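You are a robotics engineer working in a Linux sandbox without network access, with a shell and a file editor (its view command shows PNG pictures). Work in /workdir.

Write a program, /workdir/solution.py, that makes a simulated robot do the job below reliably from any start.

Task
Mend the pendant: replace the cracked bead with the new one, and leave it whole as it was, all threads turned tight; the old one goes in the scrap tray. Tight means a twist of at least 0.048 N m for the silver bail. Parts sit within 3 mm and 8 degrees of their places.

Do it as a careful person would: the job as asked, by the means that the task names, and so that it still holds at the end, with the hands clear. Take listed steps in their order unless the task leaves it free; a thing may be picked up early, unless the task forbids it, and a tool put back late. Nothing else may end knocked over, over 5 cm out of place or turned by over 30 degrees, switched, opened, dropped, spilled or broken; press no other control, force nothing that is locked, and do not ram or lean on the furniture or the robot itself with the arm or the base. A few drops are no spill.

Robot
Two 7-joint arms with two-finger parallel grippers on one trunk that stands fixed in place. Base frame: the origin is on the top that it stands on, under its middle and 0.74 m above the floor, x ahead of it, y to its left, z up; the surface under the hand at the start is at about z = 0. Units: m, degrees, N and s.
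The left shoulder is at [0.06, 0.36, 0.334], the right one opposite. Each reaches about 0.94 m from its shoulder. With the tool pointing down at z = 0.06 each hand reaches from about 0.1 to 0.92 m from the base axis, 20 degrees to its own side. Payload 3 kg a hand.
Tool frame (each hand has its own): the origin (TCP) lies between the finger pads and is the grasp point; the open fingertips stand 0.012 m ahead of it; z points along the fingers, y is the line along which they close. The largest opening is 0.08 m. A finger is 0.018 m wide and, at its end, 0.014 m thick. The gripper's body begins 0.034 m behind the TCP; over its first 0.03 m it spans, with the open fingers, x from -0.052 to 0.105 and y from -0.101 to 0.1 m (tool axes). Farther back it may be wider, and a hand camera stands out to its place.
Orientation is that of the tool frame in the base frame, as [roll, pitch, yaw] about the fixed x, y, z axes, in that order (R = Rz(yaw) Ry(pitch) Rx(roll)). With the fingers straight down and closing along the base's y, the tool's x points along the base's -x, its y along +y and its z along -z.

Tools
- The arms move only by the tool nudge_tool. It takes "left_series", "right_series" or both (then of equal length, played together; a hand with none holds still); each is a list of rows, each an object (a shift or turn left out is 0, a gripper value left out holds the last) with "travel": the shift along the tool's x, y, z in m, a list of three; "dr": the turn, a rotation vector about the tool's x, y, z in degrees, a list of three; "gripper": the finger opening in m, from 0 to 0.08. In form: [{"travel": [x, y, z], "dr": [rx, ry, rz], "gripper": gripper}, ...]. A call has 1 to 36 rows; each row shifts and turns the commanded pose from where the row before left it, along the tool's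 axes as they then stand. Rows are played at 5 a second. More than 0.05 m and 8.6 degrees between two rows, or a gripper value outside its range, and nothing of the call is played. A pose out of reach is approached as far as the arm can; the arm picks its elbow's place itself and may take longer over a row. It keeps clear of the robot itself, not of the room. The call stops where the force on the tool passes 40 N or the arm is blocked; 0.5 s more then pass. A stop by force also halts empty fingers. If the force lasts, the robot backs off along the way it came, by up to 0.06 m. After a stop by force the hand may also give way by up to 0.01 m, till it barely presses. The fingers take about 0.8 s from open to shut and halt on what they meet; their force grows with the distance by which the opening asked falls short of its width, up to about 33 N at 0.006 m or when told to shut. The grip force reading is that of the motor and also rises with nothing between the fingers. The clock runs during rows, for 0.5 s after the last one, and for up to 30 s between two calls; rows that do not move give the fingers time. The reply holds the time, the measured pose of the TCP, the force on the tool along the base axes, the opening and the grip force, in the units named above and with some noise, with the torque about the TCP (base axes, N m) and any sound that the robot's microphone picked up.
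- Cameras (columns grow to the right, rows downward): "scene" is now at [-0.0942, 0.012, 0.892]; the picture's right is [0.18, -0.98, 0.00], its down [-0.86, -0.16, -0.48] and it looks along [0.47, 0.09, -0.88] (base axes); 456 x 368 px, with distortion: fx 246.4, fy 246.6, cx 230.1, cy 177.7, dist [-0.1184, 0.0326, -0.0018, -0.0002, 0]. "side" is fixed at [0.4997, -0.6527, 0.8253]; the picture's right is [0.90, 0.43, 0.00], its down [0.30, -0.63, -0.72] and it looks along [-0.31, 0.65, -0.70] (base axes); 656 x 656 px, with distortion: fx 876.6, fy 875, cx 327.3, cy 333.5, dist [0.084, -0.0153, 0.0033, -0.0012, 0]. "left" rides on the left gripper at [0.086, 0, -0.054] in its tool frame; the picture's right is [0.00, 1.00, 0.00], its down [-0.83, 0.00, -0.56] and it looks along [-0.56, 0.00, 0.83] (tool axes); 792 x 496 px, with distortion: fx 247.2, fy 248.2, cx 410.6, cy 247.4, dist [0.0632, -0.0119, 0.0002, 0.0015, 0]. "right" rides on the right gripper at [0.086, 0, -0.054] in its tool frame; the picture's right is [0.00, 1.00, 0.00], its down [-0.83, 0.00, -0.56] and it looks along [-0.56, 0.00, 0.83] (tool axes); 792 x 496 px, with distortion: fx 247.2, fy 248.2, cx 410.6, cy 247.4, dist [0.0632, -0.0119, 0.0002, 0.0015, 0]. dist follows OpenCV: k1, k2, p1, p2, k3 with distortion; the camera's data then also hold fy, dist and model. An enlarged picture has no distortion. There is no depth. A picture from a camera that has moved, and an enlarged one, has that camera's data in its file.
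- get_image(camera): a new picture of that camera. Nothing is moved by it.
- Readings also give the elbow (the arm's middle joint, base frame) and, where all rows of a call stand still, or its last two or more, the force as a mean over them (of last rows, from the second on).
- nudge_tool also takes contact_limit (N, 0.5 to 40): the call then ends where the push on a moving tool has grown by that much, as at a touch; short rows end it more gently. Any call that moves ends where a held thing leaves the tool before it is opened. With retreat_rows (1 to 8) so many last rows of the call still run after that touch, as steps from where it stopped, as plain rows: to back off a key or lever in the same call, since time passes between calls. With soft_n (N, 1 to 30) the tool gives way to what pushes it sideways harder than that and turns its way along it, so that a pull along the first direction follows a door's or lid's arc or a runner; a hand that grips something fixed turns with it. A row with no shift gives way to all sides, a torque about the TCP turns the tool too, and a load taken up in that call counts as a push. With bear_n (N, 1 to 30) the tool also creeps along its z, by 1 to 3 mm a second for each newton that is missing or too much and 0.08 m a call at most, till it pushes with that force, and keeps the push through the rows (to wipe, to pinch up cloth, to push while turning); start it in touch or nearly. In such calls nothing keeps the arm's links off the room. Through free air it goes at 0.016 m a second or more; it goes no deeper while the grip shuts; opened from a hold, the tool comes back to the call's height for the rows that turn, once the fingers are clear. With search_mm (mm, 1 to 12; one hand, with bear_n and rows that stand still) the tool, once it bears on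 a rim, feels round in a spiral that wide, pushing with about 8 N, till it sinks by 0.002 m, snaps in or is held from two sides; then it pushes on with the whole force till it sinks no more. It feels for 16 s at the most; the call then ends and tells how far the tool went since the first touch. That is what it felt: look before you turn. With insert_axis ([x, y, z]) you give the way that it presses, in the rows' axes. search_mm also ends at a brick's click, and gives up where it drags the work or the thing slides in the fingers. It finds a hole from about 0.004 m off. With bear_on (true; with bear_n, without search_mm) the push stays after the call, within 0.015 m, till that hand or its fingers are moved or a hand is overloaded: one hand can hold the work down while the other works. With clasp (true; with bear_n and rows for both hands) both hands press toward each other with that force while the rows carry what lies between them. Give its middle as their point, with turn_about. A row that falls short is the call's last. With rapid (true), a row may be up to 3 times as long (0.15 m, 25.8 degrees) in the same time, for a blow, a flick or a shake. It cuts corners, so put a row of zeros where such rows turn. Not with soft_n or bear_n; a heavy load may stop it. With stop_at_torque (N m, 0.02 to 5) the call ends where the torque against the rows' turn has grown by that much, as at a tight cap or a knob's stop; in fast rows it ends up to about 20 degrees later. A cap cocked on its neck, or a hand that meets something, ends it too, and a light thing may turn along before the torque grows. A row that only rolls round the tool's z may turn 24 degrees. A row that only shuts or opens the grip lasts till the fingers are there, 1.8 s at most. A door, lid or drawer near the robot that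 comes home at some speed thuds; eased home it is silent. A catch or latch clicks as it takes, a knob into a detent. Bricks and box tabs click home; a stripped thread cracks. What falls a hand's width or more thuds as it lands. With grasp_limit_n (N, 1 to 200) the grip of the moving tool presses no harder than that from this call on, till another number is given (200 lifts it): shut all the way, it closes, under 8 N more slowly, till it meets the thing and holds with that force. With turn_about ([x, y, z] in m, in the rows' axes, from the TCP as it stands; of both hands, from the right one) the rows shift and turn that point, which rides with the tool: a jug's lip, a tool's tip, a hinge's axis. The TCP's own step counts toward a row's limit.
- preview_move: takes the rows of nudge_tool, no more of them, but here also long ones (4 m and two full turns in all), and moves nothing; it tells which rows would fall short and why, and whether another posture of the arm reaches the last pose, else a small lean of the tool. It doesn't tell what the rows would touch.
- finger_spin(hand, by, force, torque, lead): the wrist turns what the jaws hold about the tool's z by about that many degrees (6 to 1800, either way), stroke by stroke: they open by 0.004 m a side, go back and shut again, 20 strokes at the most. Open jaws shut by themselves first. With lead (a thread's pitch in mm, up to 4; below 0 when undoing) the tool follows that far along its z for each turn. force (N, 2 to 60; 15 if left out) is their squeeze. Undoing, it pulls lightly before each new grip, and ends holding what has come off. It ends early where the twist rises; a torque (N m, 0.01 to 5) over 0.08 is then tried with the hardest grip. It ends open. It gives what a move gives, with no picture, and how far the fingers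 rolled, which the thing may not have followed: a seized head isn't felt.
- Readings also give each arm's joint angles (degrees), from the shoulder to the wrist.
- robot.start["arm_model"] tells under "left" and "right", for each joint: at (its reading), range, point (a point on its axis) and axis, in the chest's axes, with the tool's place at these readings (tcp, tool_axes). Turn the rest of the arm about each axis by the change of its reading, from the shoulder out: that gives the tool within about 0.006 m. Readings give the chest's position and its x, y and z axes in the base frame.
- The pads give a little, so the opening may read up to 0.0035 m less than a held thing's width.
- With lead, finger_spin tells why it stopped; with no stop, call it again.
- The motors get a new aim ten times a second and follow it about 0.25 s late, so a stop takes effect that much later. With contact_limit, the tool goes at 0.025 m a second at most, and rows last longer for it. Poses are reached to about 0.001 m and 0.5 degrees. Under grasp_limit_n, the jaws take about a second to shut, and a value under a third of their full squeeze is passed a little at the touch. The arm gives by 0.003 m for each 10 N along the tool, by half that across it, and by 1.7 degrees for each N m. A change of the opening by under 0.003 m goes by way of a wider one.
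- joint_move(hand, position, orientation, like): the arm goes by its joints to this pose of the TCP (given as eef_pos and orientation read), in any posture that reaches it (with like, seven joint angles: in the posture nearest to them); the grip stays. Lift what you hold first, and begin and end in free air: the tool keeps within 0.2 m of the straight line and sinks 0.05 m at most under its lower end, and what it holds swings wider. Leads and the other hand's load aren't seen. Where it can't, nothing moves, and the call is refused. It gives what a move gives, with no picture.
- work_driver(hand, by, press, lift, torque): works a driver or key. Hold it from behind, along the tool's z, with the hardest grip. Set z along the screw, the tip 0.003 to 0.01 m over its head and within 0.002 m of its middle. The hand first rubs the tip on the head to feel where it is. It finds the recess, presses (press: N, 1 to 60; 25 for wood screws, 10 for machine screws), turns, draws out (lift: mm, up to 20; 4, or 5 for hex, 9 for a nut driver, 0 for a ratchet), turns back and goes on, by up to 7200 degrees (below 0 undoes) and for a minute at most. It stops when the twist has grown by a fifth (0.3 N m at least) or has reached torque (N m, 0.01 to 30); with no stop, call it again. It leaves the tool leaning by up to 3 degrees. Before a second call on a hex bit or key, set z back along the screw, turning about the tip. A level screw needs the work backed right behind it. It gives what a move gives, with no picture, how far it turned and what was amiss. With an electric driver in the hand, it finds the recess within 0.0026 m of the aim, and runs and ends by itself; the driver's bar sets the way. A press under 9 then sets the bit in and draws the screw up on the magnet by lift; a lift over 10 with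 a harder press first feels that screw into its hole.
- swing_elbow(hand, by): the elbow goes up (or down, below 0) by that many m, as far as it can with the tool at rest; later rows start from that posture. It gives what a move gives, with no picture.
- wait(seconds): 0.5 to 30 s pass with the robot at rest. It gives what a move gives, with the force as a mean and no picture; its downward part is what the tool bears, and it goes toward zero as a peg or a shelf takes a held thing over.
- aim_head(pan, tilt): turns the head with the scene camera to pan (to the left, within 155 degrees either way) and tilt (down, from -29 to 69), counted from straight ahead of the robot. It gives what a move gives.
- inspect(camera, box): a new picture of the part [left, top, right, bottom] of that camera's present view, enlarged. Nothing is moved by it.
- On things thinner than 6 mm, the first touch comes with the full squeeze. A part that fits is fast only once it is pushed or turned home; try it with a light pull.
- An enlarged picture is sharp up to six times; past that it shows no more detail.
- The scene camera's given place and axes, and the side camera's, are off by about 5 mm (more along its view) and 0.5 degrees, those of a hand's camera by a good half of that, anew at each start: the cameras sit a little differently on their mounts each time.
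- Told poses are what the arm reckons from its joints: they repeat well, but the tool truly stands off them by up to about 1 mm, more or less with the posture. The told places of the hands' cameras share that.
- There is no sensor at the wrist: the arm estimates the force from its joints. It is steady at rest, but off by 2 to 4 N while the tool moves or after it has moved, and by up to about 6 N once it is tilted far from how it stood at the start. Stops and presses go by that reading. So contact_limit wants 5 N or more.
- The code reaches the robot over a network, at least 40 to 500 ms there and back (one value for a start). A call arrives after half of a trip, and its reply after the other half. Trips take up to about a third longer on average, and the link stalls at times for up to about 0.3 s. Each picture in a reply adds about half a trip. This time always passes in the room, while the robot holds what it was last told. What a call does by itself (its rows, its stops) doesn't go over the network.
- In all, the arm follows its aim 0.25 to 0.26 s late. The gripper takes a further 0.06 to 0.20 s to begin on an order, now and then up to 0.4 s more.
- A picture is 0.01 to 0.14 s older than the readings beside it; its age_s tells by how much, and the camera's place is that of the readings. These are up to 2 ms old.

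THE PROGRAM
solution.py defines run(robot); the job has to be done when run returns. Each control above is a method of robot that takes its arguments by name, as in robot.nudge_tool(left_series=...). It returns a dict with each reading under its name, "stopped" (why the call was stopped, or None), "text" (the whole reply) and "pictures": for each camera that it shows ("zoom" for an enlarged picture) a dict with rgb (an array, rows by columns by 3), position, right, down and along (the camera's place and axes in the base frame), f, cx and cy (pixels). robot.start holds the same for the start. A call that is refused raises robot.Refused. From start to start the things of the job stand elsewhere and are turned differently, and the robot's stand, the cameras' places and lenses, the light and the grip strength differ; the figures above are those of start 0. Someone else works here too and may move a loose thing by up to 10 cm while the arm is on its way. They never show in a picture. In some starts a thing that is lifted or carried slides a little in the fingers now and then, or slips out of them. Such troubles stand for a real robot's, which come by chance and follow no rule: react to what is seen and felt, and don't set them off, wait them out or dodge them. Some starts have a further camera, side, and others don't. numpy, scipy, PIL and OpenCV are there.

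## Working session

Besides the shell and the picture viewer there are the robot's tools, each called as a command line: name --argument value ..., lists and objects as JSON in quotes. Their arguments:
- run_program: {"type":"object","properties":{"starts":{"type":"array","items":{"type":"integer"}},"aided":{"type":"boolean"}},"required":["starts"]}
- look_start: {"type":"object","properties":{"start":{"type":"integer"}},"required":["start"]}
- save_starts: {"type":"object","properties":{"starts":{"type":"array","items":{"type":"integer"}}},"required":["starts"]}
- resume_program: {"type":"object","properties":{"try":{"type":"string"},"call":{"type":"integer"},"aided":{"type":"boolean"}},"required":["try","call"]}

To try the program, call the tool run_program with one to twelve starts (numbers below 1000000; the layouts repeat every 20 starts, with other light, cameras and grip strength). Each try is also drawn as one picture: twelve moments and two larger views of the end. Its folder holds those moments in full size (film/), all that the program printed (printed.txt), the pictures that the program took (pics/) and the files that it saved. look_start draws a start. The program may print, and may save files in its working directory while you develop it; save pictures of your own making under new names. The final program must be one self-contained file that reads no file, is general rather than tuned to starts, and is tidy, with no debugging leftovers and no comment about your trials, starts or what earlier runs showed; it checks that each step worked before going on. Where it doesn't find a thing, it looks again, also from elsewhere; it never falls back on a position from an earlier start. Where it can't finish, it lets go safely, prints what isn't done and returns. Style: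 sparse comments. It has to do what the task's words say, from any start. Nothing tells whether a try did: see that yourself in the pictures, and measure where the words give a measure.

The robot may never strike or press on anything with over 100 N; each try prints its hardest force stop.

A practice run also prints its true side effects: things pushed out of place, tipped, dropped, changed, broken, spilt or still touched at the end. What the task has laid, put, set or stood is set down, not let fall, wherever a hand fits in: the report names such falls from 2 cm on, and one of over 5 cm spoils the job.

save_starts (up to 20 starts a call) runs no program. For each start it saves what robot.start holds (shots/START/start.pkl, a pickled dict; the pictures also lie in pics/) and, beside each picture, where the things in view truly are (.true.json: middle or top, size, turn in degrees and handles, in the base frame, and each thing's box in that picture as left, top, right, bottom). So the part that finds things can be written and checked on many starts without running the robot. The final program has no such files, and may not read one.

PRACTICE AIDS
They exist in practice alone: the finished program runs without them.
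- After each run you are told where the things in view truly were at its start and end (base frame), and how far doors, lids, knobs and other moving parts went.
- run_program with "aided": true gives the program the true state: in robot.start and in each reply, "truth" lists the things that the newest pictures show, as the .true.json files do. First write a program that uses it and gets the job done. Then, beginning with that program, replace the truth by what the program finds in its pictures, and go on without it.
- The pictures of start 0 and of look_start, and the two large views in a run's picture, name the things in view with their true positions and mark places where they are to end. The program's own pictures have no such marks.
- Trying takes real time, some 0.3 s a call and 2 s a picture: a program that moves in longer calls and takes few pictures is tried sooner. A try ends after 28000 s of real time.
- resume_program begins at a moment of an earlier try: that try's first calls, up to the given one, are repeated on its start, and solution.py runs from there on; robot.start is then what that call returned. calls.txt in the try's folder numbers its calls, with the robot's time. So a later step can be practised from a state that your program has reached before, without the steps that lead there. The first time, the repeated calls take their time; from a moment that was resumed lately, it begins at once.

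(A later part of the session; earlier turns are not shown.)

View /workdir/dev/a.png

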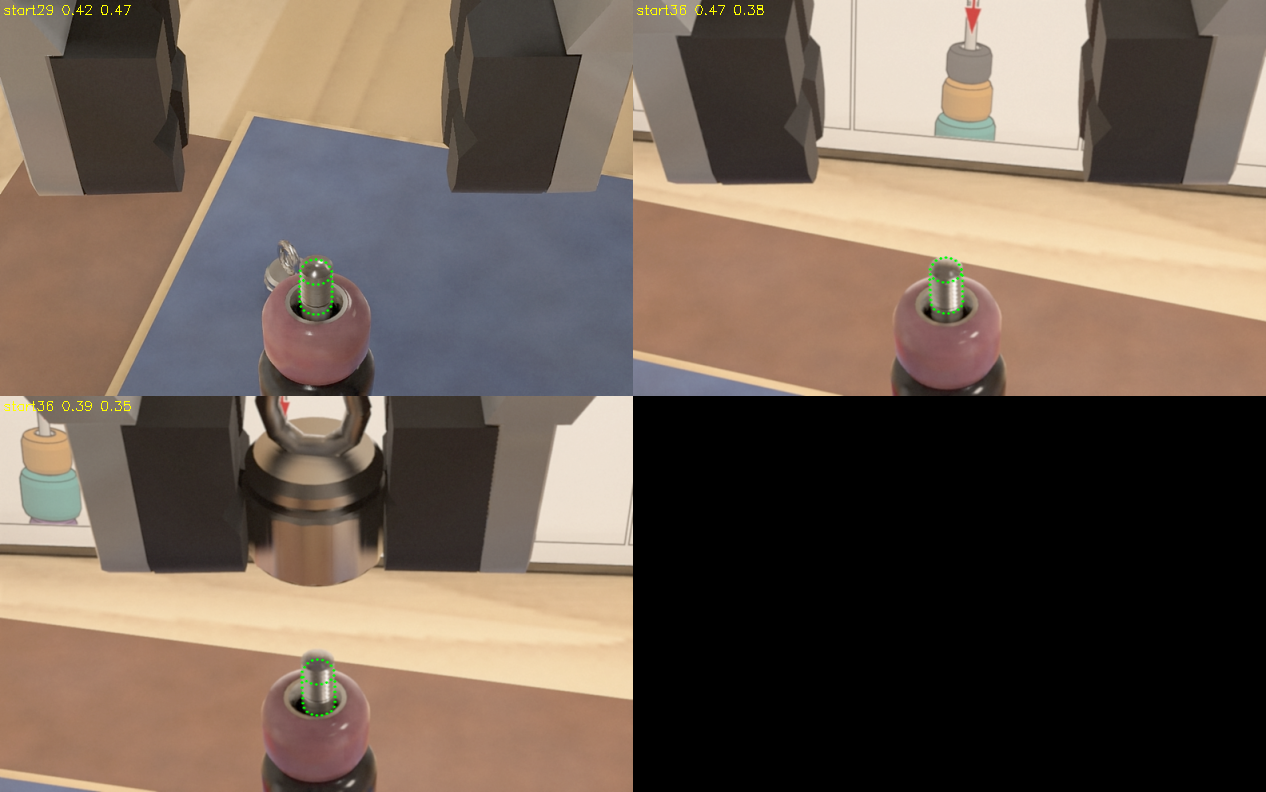

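```bash
cd /workdir/dev; wc -l m_*.py; cat m_job.py
```

```text
   87 m_debug.py
  136 m_fit.py
  135 m_hand.py
  609 m_job.py
  139 m_motion.py
   28 m_shapes.py
   91 m_survey.py
 1225 total


# ---------------------------------------------------------------- the parts

HOVER = 0.028           # the TCP above the pin's top, with a held part clear of it
PALM = 0.032            # the TCP goes no farther below the pin's top with the hand upright
PITCH = 0.8
TORQUE = 0.07
FLAT = 36               # degrees between the flats of the bail's cap
TILTS = (-22, -15, 0, 10, 20, 30, 36)


class Part:
    """seat: its middle above the pin's top; hold: the TCP above its middle; tone: its colour against the board's."""

    def __init__(self, name, radius, height, seat, hold, tone, shapes=None):
        self.name, self.radius, self.height, self.seat, self.hold, self.tone = name, radius, height, seat, hold, tone
        self.shapes = shapes or bead_shapes(1000 * radius, 1000 * height)
        self.state = "pin"      # or tight, held, loose, tray, lost
        self.pos, self.axes = None, np.eye(3)
        self.slack = 0.0012     # how far it may seem to have slid in the fingers

    @property
    def upright(self):
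        return self.axes[2, 2] > 0.9

    @property
    def facing(self):
        return azimuth(self.axes[:, 0])

    def depth(self, axes):
        """How far it reaches below its middle."""
        return max(-(self.shapes[-1] @ axes[2]).min(), self.height / 2 * axes[2, 2])

    def has_colour(self, view, pos, axes, base):
        pixels = view.project(0.8 * self.shapes[-1] @ axes.T + pos)
        tone = np.median(tones(sample(view.rgb, pixels[None])[0]), 0)
        return np.linalg.norm((tone - base - self.tone) / TONE_SPREAD) < 3


def leaning(direction, angle):
    """The axes of a part whose top leans that way."""
    return Rotation.from_euler("ZY", [direction, angle], degrees=True).as_matrix()


def fit_level(views, shapes, pos, axes=np.eye(3), spread=0.004, rise=0.0, turn=0.0):
    """Where the shapes are near pos, at its height give or take rise: pos, axes and score."""
    step = max(0.0004, 1.5 / views[0].scale(pos))
    pos, _ = search(views, shapes, pos, axes, grid((spread, spread, rise), step), step)
    return refine(views, shapes, pos, axes, [0.01, 0.01, rise, 0, 0, turn])


def fit_ring(views, pos, rough):
    """The axes of the upright bail at pos: x along its ring, the way that is nearer to the rough direction."""
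    offsets = grid([0.0003] * 3, 0.0003)
    axes = max((leaning(rough + turn, 0) for turn in range(-90, 90, 6)),
               key=lambda a: search(views, RING_SHAPES, pos, a, offsets, 0.0003)[1])
    return refine(views, RING_SHAPES, pos, axes, [0.0003] * 3 + [0, 0, 0.2])[1]


# ---------------------------------------------------------------- the bench

class Bench:
    """What stands where, as the hands' cameras have seen it."""

    def __init__(self, robot):
        self.hands = [Hand(robot, side) for side in SHOULDERS]
        self.hand = self.worker = self.hands[0]
        self.bail = Part("bail", 0.0075, 0.012, 0.0, 0.008, (0.17, -0.34, 0.5), BAIL_SHAPES)
        self.beads = [Part("pink bead", 0.007, 0.01, -0.012, 0.009, (0.5, -0.26, 0.45)),
                      Part("black bead", 0.0078, 0.011, -0.0225, 0.0085, (0.2, -0.3, -0.4)),
                      Part("amber bead", 0.009, 0.013, -0.0345, 0.0075, (0.68, -1.0, 0.0))]
        self.cracked = Part("cracked bead", 0.011, 0.016, -0.049, 0.009, (-0.3, -0.33, 0.2))
        self.new = Part("new bead", 0.011, 0.016, -0.049, 0.009, (-0.75, -0.3, 0.1))
        self.parts = [self.bail, *self.beads, self.cracked, self.new]
        self.bail.state, self.new.state = "tight", "lost"
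        self.base = self.board = self.tray = self.leaflet = self.pin = None
        self.pin_known = False

    @property
    def yaw(self):
        """The hand's yaw for work at the pendant."""
        return -15.0 * self.worker.sign

    def use(self, hand):
        if hand is not self.hand:
            self.hand.go_home()
            self.hand = hand

    def overviews(self):
        """Pictures of the whole table from one place after another."""
        hand = self.hand
        for x, y, yaw in ((0.21, 0.0, 0), (0.27, -0.16, 0), (0.3, 0.1, 0), (0.3, -0.05, -70)):
            hand.travel(np.array([x, y * hand.sign, 0.32]), yaw * hand.sign)
            yield hand.look()

    def survey(self):
        """Maps the table and returns the last picture of it."""
        board = tray = vice = None
        for view in self.overviews():
            if board is None:
                self.base = board_tone(view)
            board, tray = board or find_board(view, self.base), tray or find_tray(view, self.base)
            vice = find_vice(view, self.base) if vice is None else vice
            self.leaflet = find_leaflet(view, self.base) or self.leaflet
            if board and tray and vice is not None:
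                self.board, self.tray = board, tray
                if self.pin is None or apart(vice, self.pin) > 0.005:
                    self.pin, self.pin_known = np.r_[vice[:2], PIN_Z], False
                return view
        raise Trouble("the board, the tray and the vice were not all found")

    def things(self, part, floor):
        """What the hand has to keep clear of while it works on a part that stands at that height."""
        stack = max([p.seat + 0.017 for p in self.parts if p.state in ("pin", "tight")], default=-0.055)
        things = [*ROBOT_THINGS, tray_thing(self.tray), round_thing(self.pin, 0.006, self.pin[2]),
                  round_thing(self.pin, 0.012, self.pin[2] + stack)]
        things += [round_thing(p.pos, p.radius + 0.002, p.pos[2] + 0.017)
                   for p in self.parts if p is not part and p.state in ("loose", "tray")]
        if self.leaflet:
            things.append(leaflet_thing(self.leaflet))
        if floor < VICE_Z - 0.002:
            things.append(round_thing(self.pin, VICE_RADIUS, VICE_Z))
        if floor < 0.002:
            things.append(square_thing(self.board, BOARD_Z))
        return things

    def floors(self, point):
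        """The heights at which a part may stand there."""
        vice, board = apart(point, self.pin) - VICE_RADIUS, outside(self.board, point)
        if outside(self.tray, point) < 0:
            return [TRAY_FLOOR + rise for rise in (0, BOARD_Z / 2, BOARD_Z)]
        return [VICE_Z] * int(vice < 0.004) + [BOARD_Z] * int(vice > 0 and board < 0.006) + [0.0] * int(board > 0.002)

    def measure(self, part, near, spread=0.005):
        """Looks closely at that place; if the part is there, notes how it stands."""
        view = self.hand.look(near, 0.04)
        ray = near - view.origin
        fits = []
        for stands in ([np.eye(3)], [leaning(a, 90) for a in range(0, 360, 20)]):
            for axes in stands:
                for floor in {f for reach in (0.9, 1, 1.1) for f in self.floors(view.origin + reach * ray)}:
                    pos = near + ray * (floor + part.depth(axes) - near[2]) / ray[2]
                    if floor in self.floors(pos):
                        fits.append(fit_level([view], part.shapes, pos, axes, spread, turn=0.2 * (len(stands) > 1)))
            if any(score > 0.65 for _, _, score in fits):
                break
        pos, axes, score = max(fits, key=lambda fit: fit[2], default=(near, np.eye(3), 0))
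        if score < 0.45 or not part.has_colour(view, pos, axes, self.base):
            return False
        if part is self.bail and axes[2, 2] > 0.9:
            axes = fit_ring([view], pos, part.facing)
        part.pos, part.axes, part.state = pos, axes, "loose"
        return True

    def scrapped(self, view):
        """Whether the picture shows the cracked bead between the tray's walls."""
        tone, shown = from_above(view, 0.02)
        teal = shown & (outside(self.tray, AREA) < -0.006) & (tone - self.base < [0.08, -0.12, 2]).all(-1)
        there = teal.sum() * CELL ** 2 > 1e-4
        if there:
            self.cracked.pos, self.cracked.state = np.r_[AREA[teal].mean(0), 0.02], "tray"
        return there

    def seek(self, part, view):
        """Tries the likeliest spots in a picture of the table."""
        if part is self.cracked and self.scrapped(view):
            return True
        like = blobs(view, self.base, part)
        if part is self.new:
            like[outside(self.tray, AREA) < 0.005] = 0
        height = BOARD_Z + part.radius
        known = [p.pos for p in self.parts if p is not part and p.state in ("loose", "tray")]
        for point in known + [np.r_[self.pin[:2], z] for z in np.arange(0.06, 0.16, 0.005)]:
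            scale = (view.origin[2] - height) / (view.origin[2] - point[2])
            like[apart(AREA, view.origin + (point - view.origin) * scale) < 0.011 * scale] = 0
        if self.leaflet:
            like[leaflet_thing(self.leaflet)(np.c_[AREA.reshape(-1, 2), np.zeros(like.size)]).reshape(like.shape) < 0] = 0
        for _ in range(5):
            spot = AREA[np.unravel_index(like.argmax(), like.shape)]
            if like.max() < 0.3:
                break
            if self.measure(part, np.r_[spot, height], 0.007):
                return True
            like[apart(AREA, spot) < 0.012] = 0
        return False

    def find(self, part):
        if not self.seek(part, self.survey()) and not any(self.seek(part, view) for view in self.overviews()):
            raise Trouble(f"the {part.name} was not found")

    def sight(self, shapes, above, rise, yaw):
        """The pendant's top from two sides: its place (None if it is not there) and the pictures."""
        self.use(self.worker)
        hand, over = self.hand, self.pin + above * UP
        hand.travel(over, yaw + np.copysign(60, easy_yaw(hand.side, over) - yaw))
        views = [hand.look(self.pin + 0.01 * UP, 0.045)]
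        hand.go(over, yaw)
        views.append(hand.look(self.pin + 0.01 * UP, 0.045))
        pos, _, score = fit_level(views, shapes, self.pin + (rise - 0.002) * UP, spread=0.005, rise=rise)
        return pos if score > 0.45 else None, views

    def sight_bail(self):
        """The height of the bail on the pin, or None."""
        pos, views = self.sight(BAIL_SHAPES, 0.04, 0.004, self.yaw)
        if pos is not None and self.bail.has_colour(views[1], pos, np.eye(3), self.base):
            self.pin[:2], self.bail.axes = pos[:2], fit_ring(views, pos, self.bail.facing)
            return pos[2]

    def over_pin(self, yaw):
        """Brings the hand over the bare pin, and returns the picture in which it has found the pin's top."""
        self.use(self.worker)
        if self.pin_known:
            self.hand.travel(self.pin + HOVER * UP, yaw)
            view = self.hand.look(self.pin + 0.01 * UP, 0.045)
            pos, _, score = fit_level([view], PIN_SHAPES, self.pin)
            if score > 0.45 and apart(pos, self.pin) < 0.0012:
                self.pin = pos
                return view
        for again in (False, True):
            if again:
                self.survey()
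            pos, views = self.sight(PIN_SHAPES, HOVER, 0.002, yaw)
            if pos is not None:
                self.pin, self.pin_known = pos, True
                return views[1]
        raise Trouble("the pin was not found")

    def on_seat(self, part):
        """Whether the bead is in its place on the pin; the hand is over the pin."""
        seat = self.pin + part.seat * UP
        view = self.hand.look(seat, 0.04)
        pos, axes, score = fit_level([view], part.shapes, seat, spread=0.0016)
        return score > 0.45 and part.has_colour(view, pos, axes, self.base)

    def locate(self, part):
        if part is self.bail:
            there = self.sight_bail() is not None
        else:
            there = self.bail.state != "tight" and self.over_pin(self.yaw) and self.on_seat(part)
        if there:
            part.state = "pin"
        else:
            self.find(part)


# ---------------------------------------------------------------- the job

class Job(Bench):
    def __init__(self, robot):
        super().__init__(robot)
        self.grasp = self.grasp_axes = None     # the held part, in the tool frame
        self.seated = self.facing = None        # the bail's height and its ring's direction as first found

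    def choose(self, hand, stances, opening, things):
        """The stance with most room that the arm can reach; each comes with a cost."""
        rated = [(room_for(hand.side, s, opening, things), cost, s) for s, cost in stances]
        rated = sorted((r for r in rated if r[0] > 0), key=lambda r: r[1] - r[0])
        if rated:
            self.use(hand)
        trials = [rated[i ** 2][2] for i in range(25) if i ** 2 < len(rated)]
        return next(filter(hand.can_reach, trials), None)

    def yaws(self, hand, point):
        """Yaws within the wrist's range, each with its cost."""
        easy = easy_yaw(hand.side, point)
        return [(yaw, 0.002 * abs(yaw + 15 * hand.sign) + 0.001 * abs(yaw - easy))
                for yaw in easy + np.arange(-135, 136, 7.5)]

    def holds(self, part):
        return -0.004 < self.hand.width - 2 * part.radius < 0.0015

    def note_grasp(self, part, pos, axes):
        if not self.holds(part):
            part.state = "lost"
            raise Trouble(f"the {part.name} is not in the fingers")
        self.grasp = self.hand.axes.T @ (pos - self.hand.pos) * [1, 0, 1]
        self.grasp_axes = self.hand.axes.T @ axes
        part.state = "held"

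    def close_on(self, part, stance, pos, axes):
        if self.hand.lower(stance.pos, 10) > 0.002:
            raise Trouble(f"the fingers met something on their way to the {part.name}")
        self.hand.grip(0, GRIP_N)
        self.note_grasp(part, pos, axes)

    def at_bail(self):
        """Brings the open fingers round the bail, and returns its height."""
        height = self.sight_bail()
        if height is None:
            self.survey()
            height = self.sight_bail()
        if height is None:
            self.bail.state = "lost"
            raise Trouble("the bail is not on the pin")
        self.hand.go(np.r_[self.pin[:2], height + 0.024], opening=0.028)
        if self.hand.lower(np.r_[self.pin[:2], height + self.bail.hold], 10) > 0.002:
            raise Trouble("the fingers met something on their way to the bail")
        return height

    def spin_bail(self, by):
        """Turns the bail, clockwise for by above 0: how far the fingers rolled, and whether the twist rose."""
        hand = self.hand
        options = {"force": 22, "lead": PITCH, "torque": TORQUE} if by > 0 else {"force": GRIP_N, "lead": -PITCH}
        hand.reply = hand.robot.finger_spin(hand=hand.side, by=by, **options)
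        rolled = hand.reply.get("fingers rolled", 0)
        self.bail.axes = leaning(self.bail.facing - rolled, 0)
        return rolled, "rose" in hand.reply["text"]

    def unscrew(self):
        height = self.at_bail()
        hand, bail = self.hand, self.bail
        if self.seated is None:
            self.seated, self.pin[2], self.facing = height, height, bail.facing
        bail.state = "pin"
        self.spin_bail(-1800)
        if self.holds(bail):
            self.note_grasp(bail, hand.pos - (bail.hold + 0.001) * UP, bail.axes)
            hand.rise(self.pin[2] + HOVER, 0.05)

    def tighten(self):
        """Screws the bail down; it is tight once a further try no longer turns it."""
        self.at_bail()
        hand, before = self.hand, self.bail.facing
        rolled, rose = self.spin_bail(770)
        if not rose:
            return
        if rolled > 8:
            # The twist can rise just short of the seat, so a slow turn follows till the pads slip.
            hand.go(hand.pos, self.yaw)
            hand.grip(0, GRIP_N)
            hand.play([{"dr": [0, 0, 2]}] * 8 + [{}])
            hand.grip(0.024)
        height = self.sight_bail()
        if height is not None and abs(height - self.seated) < 0.0013 and abs(wrapped(self.bail.facing - before)) < 4:
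            self.bail.state = "tight"

    def take_off(self, part):
        self.over_pin(self.yaw)
        hand, middle = self.hand, self.pin + part.seat * UP
        stance = Stance(middle + part.hold * UP, self.yaw, 0.0)
        if stance.pos[2] < self.pin[2] - PALM:
            stance = Stance(middle - attitude(self.yaw, 40) @ [-0.002, 0, 0.007], self.yaw, 40.0)
        hand.go(np.r_[stance.pos[:2], hand.pos[2]], stance.yaw, stance.tilt, opening=2 * part.radius + 0.013)
        self.close_on(part, stance, middle, np.eye(3))
        hand.rise(self.pin[2] + HOVER, 0.05)

    def grasps(self, hand, part):
        """Stances for taking a loose part; one that lies is taken so that tilting the hand stands it up."""
        floor = part.pos[2] - part.depth(part.axes)

        def stance(yaw, tilt, shift=0.0):
            height = max(part.pos[2] + part.hold, floor + 0.002 + tip_depth(tilt))
            return Stance(np.r_[part.pos[:2], height] + shift * heading(yaw), yaw, tilt)

        if part.upright:
            yaws = self.yaws(hand, part.pos)
            if part is self.bail:
                # Square on two flats it does not turn in the jaws; best such that the hand need not turn far at the pin.
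                square = {part.facing + FLAT * round((yaw - part.facing) / FLAT): cost for yaw, cost in yaws}
                yaws = [(yaw, cost + abs(wrapped(yaw + self.facing - part.facing - self.yaw)) / 150)
                        for yaw, cost in square.items()]
            return [(stance(yaw, tilt, shift), cost + 50 * abs(shift) + (0.5 + abs(tilt) / 100) * (tilt != 0))
                    for yaw, cost in yaws for tilt in TILTS for shift in (0, -0.004, 0.004)]
        found = []
        for half in range(-3, 4):
            yaw = azimuth(part.axes[:, 2]) + 180 * half
            for tilt in TILTS if abs(yaw - easy_yaw(hand.side, part.pos)) < 150 else ():
                swings = tilt - TILTS[0], TILTS[-1] - tilt
                found.append((stance(yaw, tilt), -(swings[half % 2] if part is self.bail else max(swings)) / 30))
        return found

    def plan_pick(self, part, wanted):
        things = self.things(part, part.pos[2] - part.depth(part.axes))
        for spare in (0.013, 0.007):
            for hand in sorted(self.hands, key=lambda h: h is not wanted):
                stance = self.choose(hand, self.grasps(hand, part), 2 * part.radius + spare, things)
                if stance:
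                    return stance, 2 * part.radius + spare
        raise Trouble(f"there is no room to take the {part.name}")

    def pick(self, part, wanted):
        stance, opening = self.plan_pick(part, wanted)
        hand, pos, axes = self.hand, part.pos, part.axes
        hand.travel(stance.pos + 0.03 * UP, stance.yaw, stance.tilt, opening)
        if not self.measure(part, pos):
            self.find(part)
        elif np.linalg.norm(part.pos - pos) < 0.004 and np.abs(np.diag(axes.T @ part.axes)).min() > 0.985:
            stance = stance._replace(pos=stance.pos + part.pos - pos)
            hand.go(stance.pos + 0.02 * UP)
            self.close_on(part, stance, part.pos, axes if part.upright else part.axes)
            hand.rise(stance.pos[2] + 0.02, 0.05)

    def placing(self, part, point, yaw, tilt):
        """The stance in which the held part stands at point."""
        axes = attitude(yaw, tilt)
        offset = axes @ self.grasp
        height = max(part.depth(axes @ self.grasp_axes) - offset[2] - 0.0005, tip_depth(tilt) + 0.001)
        return Stance(np.r_[point[:2] - offset[:2], point[2] + height], yaw, tilt)

    def set_down(self, part, stance, opening):
        hand = self.hand
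        hand.go(stance.pos + 0.02 * UP)
        hand.lower(stance.pos, 7)
        part.pos, part.axes = hand.pos + hand.axes @ self.grasp, hand.axes @ self.grasp_axes
        hand.grip(opening)
        part.state = "lost"
        hand.rise(hand.pos[2] + 0.03, 0.08)

    def park(self, part, wanted):
        """Stands the held part on a free spot of the board, within reach of the hand that is wanted next."""
        hand, things = self.hand, self.things(part, BOARD_Z)
        ups = np.array([(attitude(0, tilt) @ self.grasp_axes)[2, 2] for tilt in TILTS])
        tilt = TILTS[(ups if part is self.bail else np.abs(ups)).argmax()]
        spots = AREA[::10, ::10].reshape(-1, 2)
        spots = np.c_[spots, np.full(len(spots), BOARD_Z)][outside(self.board, spots) < -0.02]
        gaps = np.min([thing(spots) for thing in things + [square_thing(self.tray, 0.028)]], 0)
        worth = (np.minimum(gaps / 0.045, 1) + 4 * np.minimum(apart(spots, np.zeros(2)), 0.19)
                 - 3 * np.abs(apart(spots, self.pin) - 0.12)
                 + [min(arm_room(h.side, spot) for h in (hand, wanted)) for spot in spots])
        best = np.argsort(-worth)[:16:2]
        stances = [(self.placing(part, spots[i], yaw, tilt), cost - worth[i])
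                   for i in best if gaps[i] > 0.02 for yaw, cost in self.yaws(hand, spots[i])]
        opening = 2 * part.radius + 0.013
        stance = self.choose(hand, stances, opening, things)
        if not stance:
            raise Trouble(f"there is no room to put the {part.name} down")
        hand.travel(stance.pos + 0.03 * UP, stance.yaw, stance.tilt)
        self.set_down(part, stance, opening)
        self.measure(part, part.pos, 0.008)

    def scrap(self, part):
        hand, tray = self.hand, self.tray
        middle = np.r_[tray.centre, TRAY_FLOOR]
        stances = [(self.placing(part, middle + BOARD_Z * UP, yaw, tilt), cost + abs(tilt - 20) / 100)
                   for yaw, cost in self.yaws(hand, middle) for tilt in (0, 15, 25)]
        opening = 2 * part.radius + 0.005
        stance = self.choose(hand, stances, opening, self.things(part, BOARD_Z))
        if not stance:
            self.scrapper = self.hands[hand is self.hands[0]]
            return self.park(part, self.scrapper)
        hand.travel(stance.pos + 0.11 * UP, stance.yaw, stance.tilt)
        seen = find_tray(hand.look(), self.base)
        if not seen:
            self.survey()
            return
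        self.tray = seen
        if apart(seen.centre, tray.centre) < 0.008:
            hand.go(stance.pos + np.r_[seen.centre - tray.centre, 0.03])
            self.set_down(part, self.placing(part, np.r_[seen.centre, TRAY_FLOOR], stance.yaw, stance.tilt), opening)
            hand.rise(stance.pos[2] + 0.11)
            self.scrapped(hand.look())

    def sits_well(self, part, view):
        """Whether the held part has not slid in the fingers; each doubt widens the tolerance."""
        expected = self.hand.pos + self.hand.axes @ self.grasp
        pos, _, score = fit_level([view], part.shapes, expected)
        if score > 0.45 and np.linalg.norm(pos - expected) < part.slack:
            self.grasp = self.hand.axes.T @ ((pos + expected) / 2 - self.hand.pos)
            return True
        part.slack += 0.0004
        return False

    def bail_yaw(self):
        """The hand's yaw at which the held bail faces as at first: whole turns of its thread bring it back to that."""
        easy = easy_yaw(self.hand.side, self.pin)
        turn = wrapped(self.facing - azimuth(attitude(easy) @ self.grasp_axes[:, 0]))
        return easy + (turn if abs(turn) < 130 else wrapped(turn, 180))

    def slip_on(self, part, shift):
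        """Lowers the held part over the pin; True if the pin has entered it."""
        hand = self.hand
        level = self.pin - hand.axes @ self.grasp + shift
        touch = level[2] + part.height / 2
        end = np.r_[level[:2], max(level[2] + part.seat + 0.0015 * (part is self.bail), self.pin[2] - PALM)]
        hand.go(np.r_[level[:2], touch + 0.003], speed=0.05)
        for attempt in range(5):
            deep = hand.pos[2] < touch - 0.004
            if (attempt > 1 and not deep) or hand.lower(end, 15 if deep else 7) < 0.0015:
                break
        self.check_hold(part)
        entered = hand.pos[2] < touch - (0.0015 if part is self.bail else 0.003)
        if entered and part is self.bail:
            hand.move(end, speed=0.02)
        return entered

    def thread(self, part):
        hand = self.hand
        if hand is not self.worker or (attitude(0) @ self.grasp_axes)[2, 2] < 0.998:
            return self.park(part, self.worker)
        yaw = self.bail_yaw() if part is self.bail else self.yaw
        for shift in (0, 0.0012, -0.0012, 0.0024, -0.0024):
            view = self.over_pin(yaw)
            self.check_hold(part)
            if not self.sits_well(part, view):
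                return self.park(part, self.worker)
            if self.slip_on(part, shift * heading(yaw)):
                break
            hand.rise(self.pin[2] + HOVER, 0.05)
        else:
            return self.park(part, self.worker)
        if part is self.bail:
            part.state, part.axes = "pin", hand.axes @ self.grasp_axes
            self.spin_bail(720)
            return
        hand.grip(2 * part.radius + 0.013)
        part.state = "lost"
        hand.rise(self.pin[2] + HOVER, 0.06)
        if self.on_seat(part):
            part.state = "pin"

    def check_hold(self, part):
        if part.state == "held" and not self.holds(part):
            raise Trouble(f"the {part.name} has left the fingers")

    def step(self, part, goal):
        self.check_hold(part)
        if part.state == "lost":
            self.locate(part)
        elif part.state in ("pin", "tight"):
            if part is not self.bail:
                self.take_off(part)
            elif goal == "tight":
                self.tighten()
            else:
                self.unscrew()
        elif part.state != "held":
            self.pick(part, self.scrapper if goal == "tray" else self.worker)
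        elif goal == "loose":
            self.park(part, self.worker)
        elif goal == "tray":
            self.scrap(part)
        else:
            self.thread(part)

    def recover(self, part):
        hand = self.hand
        hand.reply = hand.robot.wait(seconds=1.5)
        if part.state == "held" and not self.holds(part):
            part.state = "lost"
        if part.state != "held":
            hand.grip(max(hand.width, 2 * part.radius + 0.007))
        hand.rise(speed=0.08)

    def bring(self, part, goal):
        """Takes one step after another till the part is where it should be."""
        troubles, unsettled = 0, False
        for _ in range(30):
            try:
                if unsettled:
                    self.recover(part)
                    unsettled = False
                if part.state == goal:
                    return
                self.step(part, goal)
            except Trouble as trouble:
                print(f"{part.name}: {trouble}")
                troubles, unsettled = troubles + 1, True
                if troubles > 6:
                    break
        raise Trouble(f"the {part.name} could not be brought to its place")

    def prepare(self):
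        for hand in self.hands:
            known = hand.calibrate()
            hand.go_home()
            if not known and not hand.calibrate():
                print(f"the {hand.side} camera is taken to sit as built")
        self.find(self.new)
        needs = ((self.pin, 1), (self.tray.centre + [0.05, 0], 0.2), (self.new.pos, 0.1))
        self.worker = self.scrapper = max(self.hands, key=lambda hand: sum(
            weight * max(arm_room(hand.side, point), -1) for point, weight in needs))

    def mend(self):
        self.prepare()
        for part in (self.bail, *self.beads):
            self.bring(part, "loose")
        self.bring(self.cracked, "tray")
        for part in (self.new, *self.beads[::-1]):
            self.bring(part, "pin")
        self.bring(self.bail, "tight")
        for _ in range(2):
            if abs(wrapped(self.bail.facing - self.facing, 180)) > 6:
                self.bring(self.bail, "loose")
                self.bring(self.bail, "tight")
        if not self.scrapped(self.survey()):
            self.cracked.state = "lost"
            self.bring(self.cracked, "tray")

    def leave(self):
        """Lets go of whatever is held and takes the hand away."""
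        try:
            for part in self.parts:
                if part.state == "held" and self.holds(part):
                    self.park(part, self.hand)
            self.hand.grip(max(self.hand.width, 0.03))
            self.hand.go_home()
        except Trouble as trouble:
            print(trouble)


def run(robot):
    job = Job(robot)
    try:
        job.mend()
        print("The pendant is mended.")
    except (Trouble, robot.Refused) as trouble:
        print(f"Not done: {trouble}.", *(f"The {part.name} is {part.state}." for part in job.parts))
    job.leave()
```

```bash
cd /workdir/dev; cat m_motion.py m_hand.py; cat build.py
```

```text
from collections import namedtuple

import cv2
import numpy as np
from scipy import ndimage
from scipy.spatial.transform import Rotation

UP = np.array([0.0, 0.0, 1.0])
TIP = 0.012            # fingertips ahead of the TCP
SAFE_Z = 0.19
BOARD_Z = 0.008
VICE_Z = 0.023
VICE_RADIUS = 0.046
TRAY_FLOOR = 0.004
PIN_Z = 0.14
GRIP_N = 15
SHOULDERS = {"left": np.array([0.06, 0.36]), "right": np.array([0.06, -0.36])}

Slab = namedtuple("Slab", "centre turn half")
Stance = namedtuple("Stance", "pos yaw tilt")


class Trouble(Exception):
    """A step did not work; it may be tried again."""


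def unit(v):
    return v / np.linalg.norm(v, axis=-1, keepdims=True)


def heading(degrees):
    return np.array([np.cos(np.radians(degrees)), np.sin(np.radians(degrees)), 0.0])


def azimuth(v):
    return np.degrees(np.arctan2(v[1], v[0]))


def wrapped(degrees, period=360):
    return (degrees + period / 2) % period - period / 2


def rotation_vector(matrix):
    return Rotation.from_matrix(matrix).as_rotvec(degrees=True)


def attitude(yaw, tilt=0.0):
    """Tool axes with the fingers down; the camera looks toward yaw, and tilt raises it."""
    return Rotation.from_euler("ZY", [yaw, tilt], degrees=True).as_matrix() @ np.diag([-1.0, 1.0, -1.0])


# ---------------------------------------------------------------- clearance

def box_points(low, high, step=0.012):
    axes = [np.linspace(a, b, int(np.ceil((b - a) / step)) + 1) for a, b in zip(low, high)]
    points = np.stack(np.meshgrid(*axes), -1).reshape(-1, 3)
    return points[((points == low) | (points == high)).any(1)]


BODY = np.vstack([box_points((-0.022, -0.101, -0.08), (0.022, 0.101, -0.034)),
                  box_points((-0.032, -0.101, -0.14), (0.032, 0.101, -0.085)),
                  box_points((-0.045, -0.045, -0.26), (0.045, 0.045, -0.1)),
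                  box_points((-0.052, -0.024, -0.085), (-0.028, 0.024, -0.034)),
                  box_points((0.03, -0.008, -0.1), (0.075, 0.008, -0.05)),
                  box_points((0.07, -0.016, -0.085), (0.106, 0.016, -0.04))])
FINGER = np.vstack([box_points((-0.009, 0.0, -0.006), (0.009, 0.0145, 0.009), 0.005),
                    box_points((-0.006, 0.0, 0.009), (0.006, 0.0145, TIP), 0.005),
                    box_points((-0.0105, 0.011, -0.034), (0.0105, 0.027, -0.014), 0.008)])


def column(flat, height):
    """Distance to a thing that stands on the table, from the distances to its outline and its top."""
    return np.hypot(np.maximum(flat, 0), np.maximum(height, 0)) + np.minimum(np.maximum(flat, height), 0)


def outside(slab, points):
    d = np.abs((points[..., :2] - slab.centre) @ np.c_[heading(slab.turn), heading(slab.turn + 90)][:2]) - slab.half
    return column(d[..., 0], d[..., 1])


def apart(points, centre):
    return np.linalg.norm(points[..., :2] - centre[:2], axis=-1)


def round_thing(centre, radius, top):
    return lambda p: column(apart(p, centre) - radius, p[:, 2] - top)


def square_thing(slab, top):
    return lambda p: column(outside(slab, p), p[:, 2] - top)


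def tray_thing(slab):
    return lambda p: column(np.abs(outside(slab, p) + 0.002) - 0.002, p[:, 2] - 0.028)


def leaflet_thing(foot):
    def distance(p):
        d = p - np.r_[foot.centre, 0.0]
        back, side = d @ heading(foot.turn), np.abs(d @ heading(foot.turn + 90)) - foot.half[1]
        return column(side, np.maximum(0.504 * p[:, 2] - 0.864 * back, p[:, 2] - 0.265))
    return distance


ROBOT_THINGS = [square_thing(Slab(np.zeros(2), 0, (0.068, 0.025)), 0.11), round_thing(np.zeros(2), 0.05, 0.08),
                round_thing(np.array([-0.02, 0]), 0.02, 0.3),
                *[round_thing(s, 0.085, 0.3) for s in SHOULDERS.values()]]


def arm_room(side, flange):
    """1 where the arm is at ease, 0 or less too near a shoulder or too far out."""
    own = apart(flange, SHOULDERS[side])
    return min((own - 0.295) / 0.04, (0.78 - own) / 0.04, (apart(flange, SHOULDERS[side] * [1, -1]) - 0.19) / 0.08, 1.0)


def room_for(side, stance, opening, things):
    """1 where the hand has room to spare, 0 where it touches or cannot reach."""
    axes = attitude(stance.yaw, stance.tilt)
    flange = stance.pos - 0.207 * axes[:, 2]
    room = arm_room(side, flange)
    if room <= 0:
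        return 0.0
    body = BODY @ axes.T + stance.pos
    finger = FINGER + [0, opening / 2, 0]
    fingers = np.vstack([finger, finger * [1, -1, 1]]) @ axes.T + stance.pos
    wrist = (flange + 0.088 * np.r_[unit(SHOULDERS[side] - flange[:2]), 0.0])[None]
    body_gap = min([body[:, 2].min() - BOARD_Z] + [min(t(body).min(), t(wrist)[0] - 0.06) for t in things])
    finger_gap = min(t(fingers).min() for t in things)
    return np.clip([(body_gap - 0.002) / 0.018, (finger_gap - 0.0005) / 0.006, room], 0, 1).prod() ** 0.6


def tip_depth(tilt):
    """How far the fingers reach below the TCP."""
    return -(FINGER @ attitude(0, tilt)[2]).min()


def easy_yaw(side, pos):
    """The yaw at which the last joint is in the middle of its range."""
    return azimuth(pos[:2] - SHOULDERS[side]) + (-45 if side == "left" else 45)


# ---------------------------------------------------------------- hands

def rows_between(start, end, steps, lean=np.zeros(3)):
    """Rows for a straight move from one stance to another, in these shares; a lean to the side is taken out."""
    def axes_at(done):
        angles = np.multiply(start[1:], 1 - done) + np.multiply(end[1:], done)
        return attitude(*angles) @ Rotation.from_rotvec(lean * (1 - done), degrees=True).as_matrix()

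    return [{"travel": (axes_at(done - step).T @ (end.pos - start.pos) * step).tolist(),
             "dr": rotation_vector(axes_at(done - step).T @ axes_at(done)).tolist()}
            for step, done in zip(steps, np.cumsum(steps))]


class Hand:
    def __init__(self, robot, side):
        self.robot, self.side, self.reply = robot, side, robot.start
        self.sign = 1 if side == "left" else -1
        self.wide = robot.start["pictures"][side]
        self.lens = np.array([0.086, 0, -0.054])
        self.lens_axes = np.array([self.wide[k] for k in ("right", "down", "along")]) @ self.axes

    def read(self, name):
        return np.array(self.reply[f"{self.side}_{name}"], float)

    @property
    def pos(self):
        return self.read("eef_pos")

    @property
    def axes(self):
        return Rotation.from_euler("xyz", self.read("orientation"), degrees=True).as_matrix()

    @property
    def width(self):
        return float(self.read("width"))

    @property
    def stance(self):
        """The present pose, its yaw unwrapped by the last joint."""
        axes = self.axes
        yaw = azimuth(axes[:, 1]) - 90
        rough = azimuth(self.pos[:2] - SHOULDERS[self.side]) + self.sign * self.read("joint angles")[6]
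        tilt = np.degrees(np.arctan2(axes[2, 0], -axes[2, 2]))
        return Stance(self.pos, yaw + 360 * round((rough - yaw) / 360), tilt)

    def play(self, rows, **options):
        for i in range(0, len(rows), 36):
            self.reply = self.robot.nudge_tool(**{f"{self.side}_series": rows[i:i + 36]}, **options)
            if self.reply["stopped"]:
                return False
        return True

    def move(self, pos, yaw=None, tilt=None, opening=None, speed=0.15, **options):
        """A straight move, eased at both ends; False if it was stopped."""
        start = self.stance
        end = Stance(np.asarray(pos, float), start.yaw if yaw is None else yaw, start.tilt if tilt is None else tilt)
        lean = rotation_vector(attitude(start.yaw, start.tilt).T @ self.axes)
        turn = np.hypot(end.yaw - start.yaw, end.tilt - start.tilt) + np.linalg.norm(lean)
        count = int(np.ceil(max(np.linalg.norm(end.pos - start.pos) / (0.2 * speed), turn / 7.5, 1)))
        steps = np.ones(count) if count < 3 else np.r_[0.5, np.ones(count - 1), 0.5]
        rows = rows_between(start, end, steps / steps.sum(), lean)
        if opening is not None:
            rows[0]["gripper"] = opening
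        return self.play(rows + [{}], **options)

    def go(self, pos, yaw=None, tilt=None, **options):
        """A move that has to arrive."""
        for _ in range(2):
            if not self.move(pos, yaw, tilt, **options):
                raise Trouble(f"the {self.side} hand {self.reply['stopped']}")
            if np.linalg.norm(self.pos - pos) < 0.002 and (yaw is None or abs(self.stance.yaw - yaw) < 2):
                return
        raise Trouble(f"the {self.side} hand fell short")

    def lower(self, pos, limit):
        """Down to pos or to a touch; how far above it the hand has stopped."""
        self.move(pos, speed=0.02, contact_limit=limit)
        return self.pos[2] - pos[2]

    def rise(self, height=SAFE_Z, speed=0.15):
        if self.pos[2] < height - 0.003:
            self.go(np.r_[self.pos[:2], height], speed=speed)

    def lift_elbow(self):
        if self.read("elbow")[2] < 0.56:
            self.reply = self.robot.swing_elbow(hand=self.side, by=0.3)

    def travel(self, pos, yaw, tilt=0.0, opening=None):
        """Up, across above everything on the board, and down."""
        self.rise()
        self.lift_elbow()
        self.go(np.r_[pos[:2], max(pos[2], SAFE_Z)], yaw, tilt, opening=opening)
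        self.lift_elbow()
        if pos[2] < SAFE_Z:
            self.go(pos, yaw, tilt)

    def can_reach(self, stance):
        """Whether travel would get there."""
        now = self.stance
        way = [now, *(s._replace(pos=np.r_[s.pos[:2], max(s.pos[2], SAFE_Z)]) for s in (now, stance)), stance]
        rows = [row for a, b, n in zip(way, way[1:], (1, 6, 2)) for row in rows_between(a, b, np.ones(n) / n)]
        return "every row is in reach" in self.robot.preview_move(**{f"{self.side}_series": rows})["text"]

    def go_home(self):
        self.travel(np.array([0.45, 0.34 * self.sign, 0.41]), 0.0)

    def grip(self, opening, force=200):
        self.play([{"gripper": opening}, {}, {}], grasp_limit_n=force)

    def view(self, picture, blind=True):
        pos, axes = self.pos, self.axes
        pads = [block @ axes.T + pos for block in pad_blocks(self.width)]
        return View(picture, pos + axes @ self.lens, self.lens_axes @ axes.T, pads if blind else ())

    def look(self, point=None, span=0.0, blind=True):
        """The camera's whole picture, or an enlarged one that spans at least so much round point."""
        if point is None:
            return self.view(self.robot.get_image(camera=self.side)["pictures"][self.side])
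        wide = self.view(self.wide)
        half = np.array([1.59, 1]) * np.clip(span * wide.scale(point) / 2, 41, 200)
        centre = np.clip(wide.project(point), half, wide.rgb.shape[1::-1] - half)
        box = [int(v) for v in (*(centre - half), *(centre + half))]
        return self.view(self.robot.inspect(camera=self.side, box=box)["pictures"]["zoom"], blind)

    def calibrate(self):
        """Finds where the camera sits from how it sees the open fingers."""
        view = self.look(self.pos + 0.003 * self.axes[:, 2], 0.08, blind=False)
        pads = pad_edges(self.width)
        pos, _ = search([view], pads, self.pos, self.axes, grid((0.007, 0.007, 0.012), 0.0008, view.axes.T), 0.0008)
        pos, _, score = refine([view], pads, pos, self.axes, [0.01] * 3 + [0] * 3)
        if score > 0.6:
            self.lens = self.lens + self.axes.T @ (self.pos - pos)
        return score > 0.6
import sys
mods=['m_motion','m_fit','m_shapes','m_survey','m_hand','m_job']
extra=sys.argv[1:]
if extra!=['final']: mods+=['m_debug']+extra
open('/workdir/solution.py','w').write(''.join(open(f'/workdir/dev/{m}.py').read() for m in mods))
```

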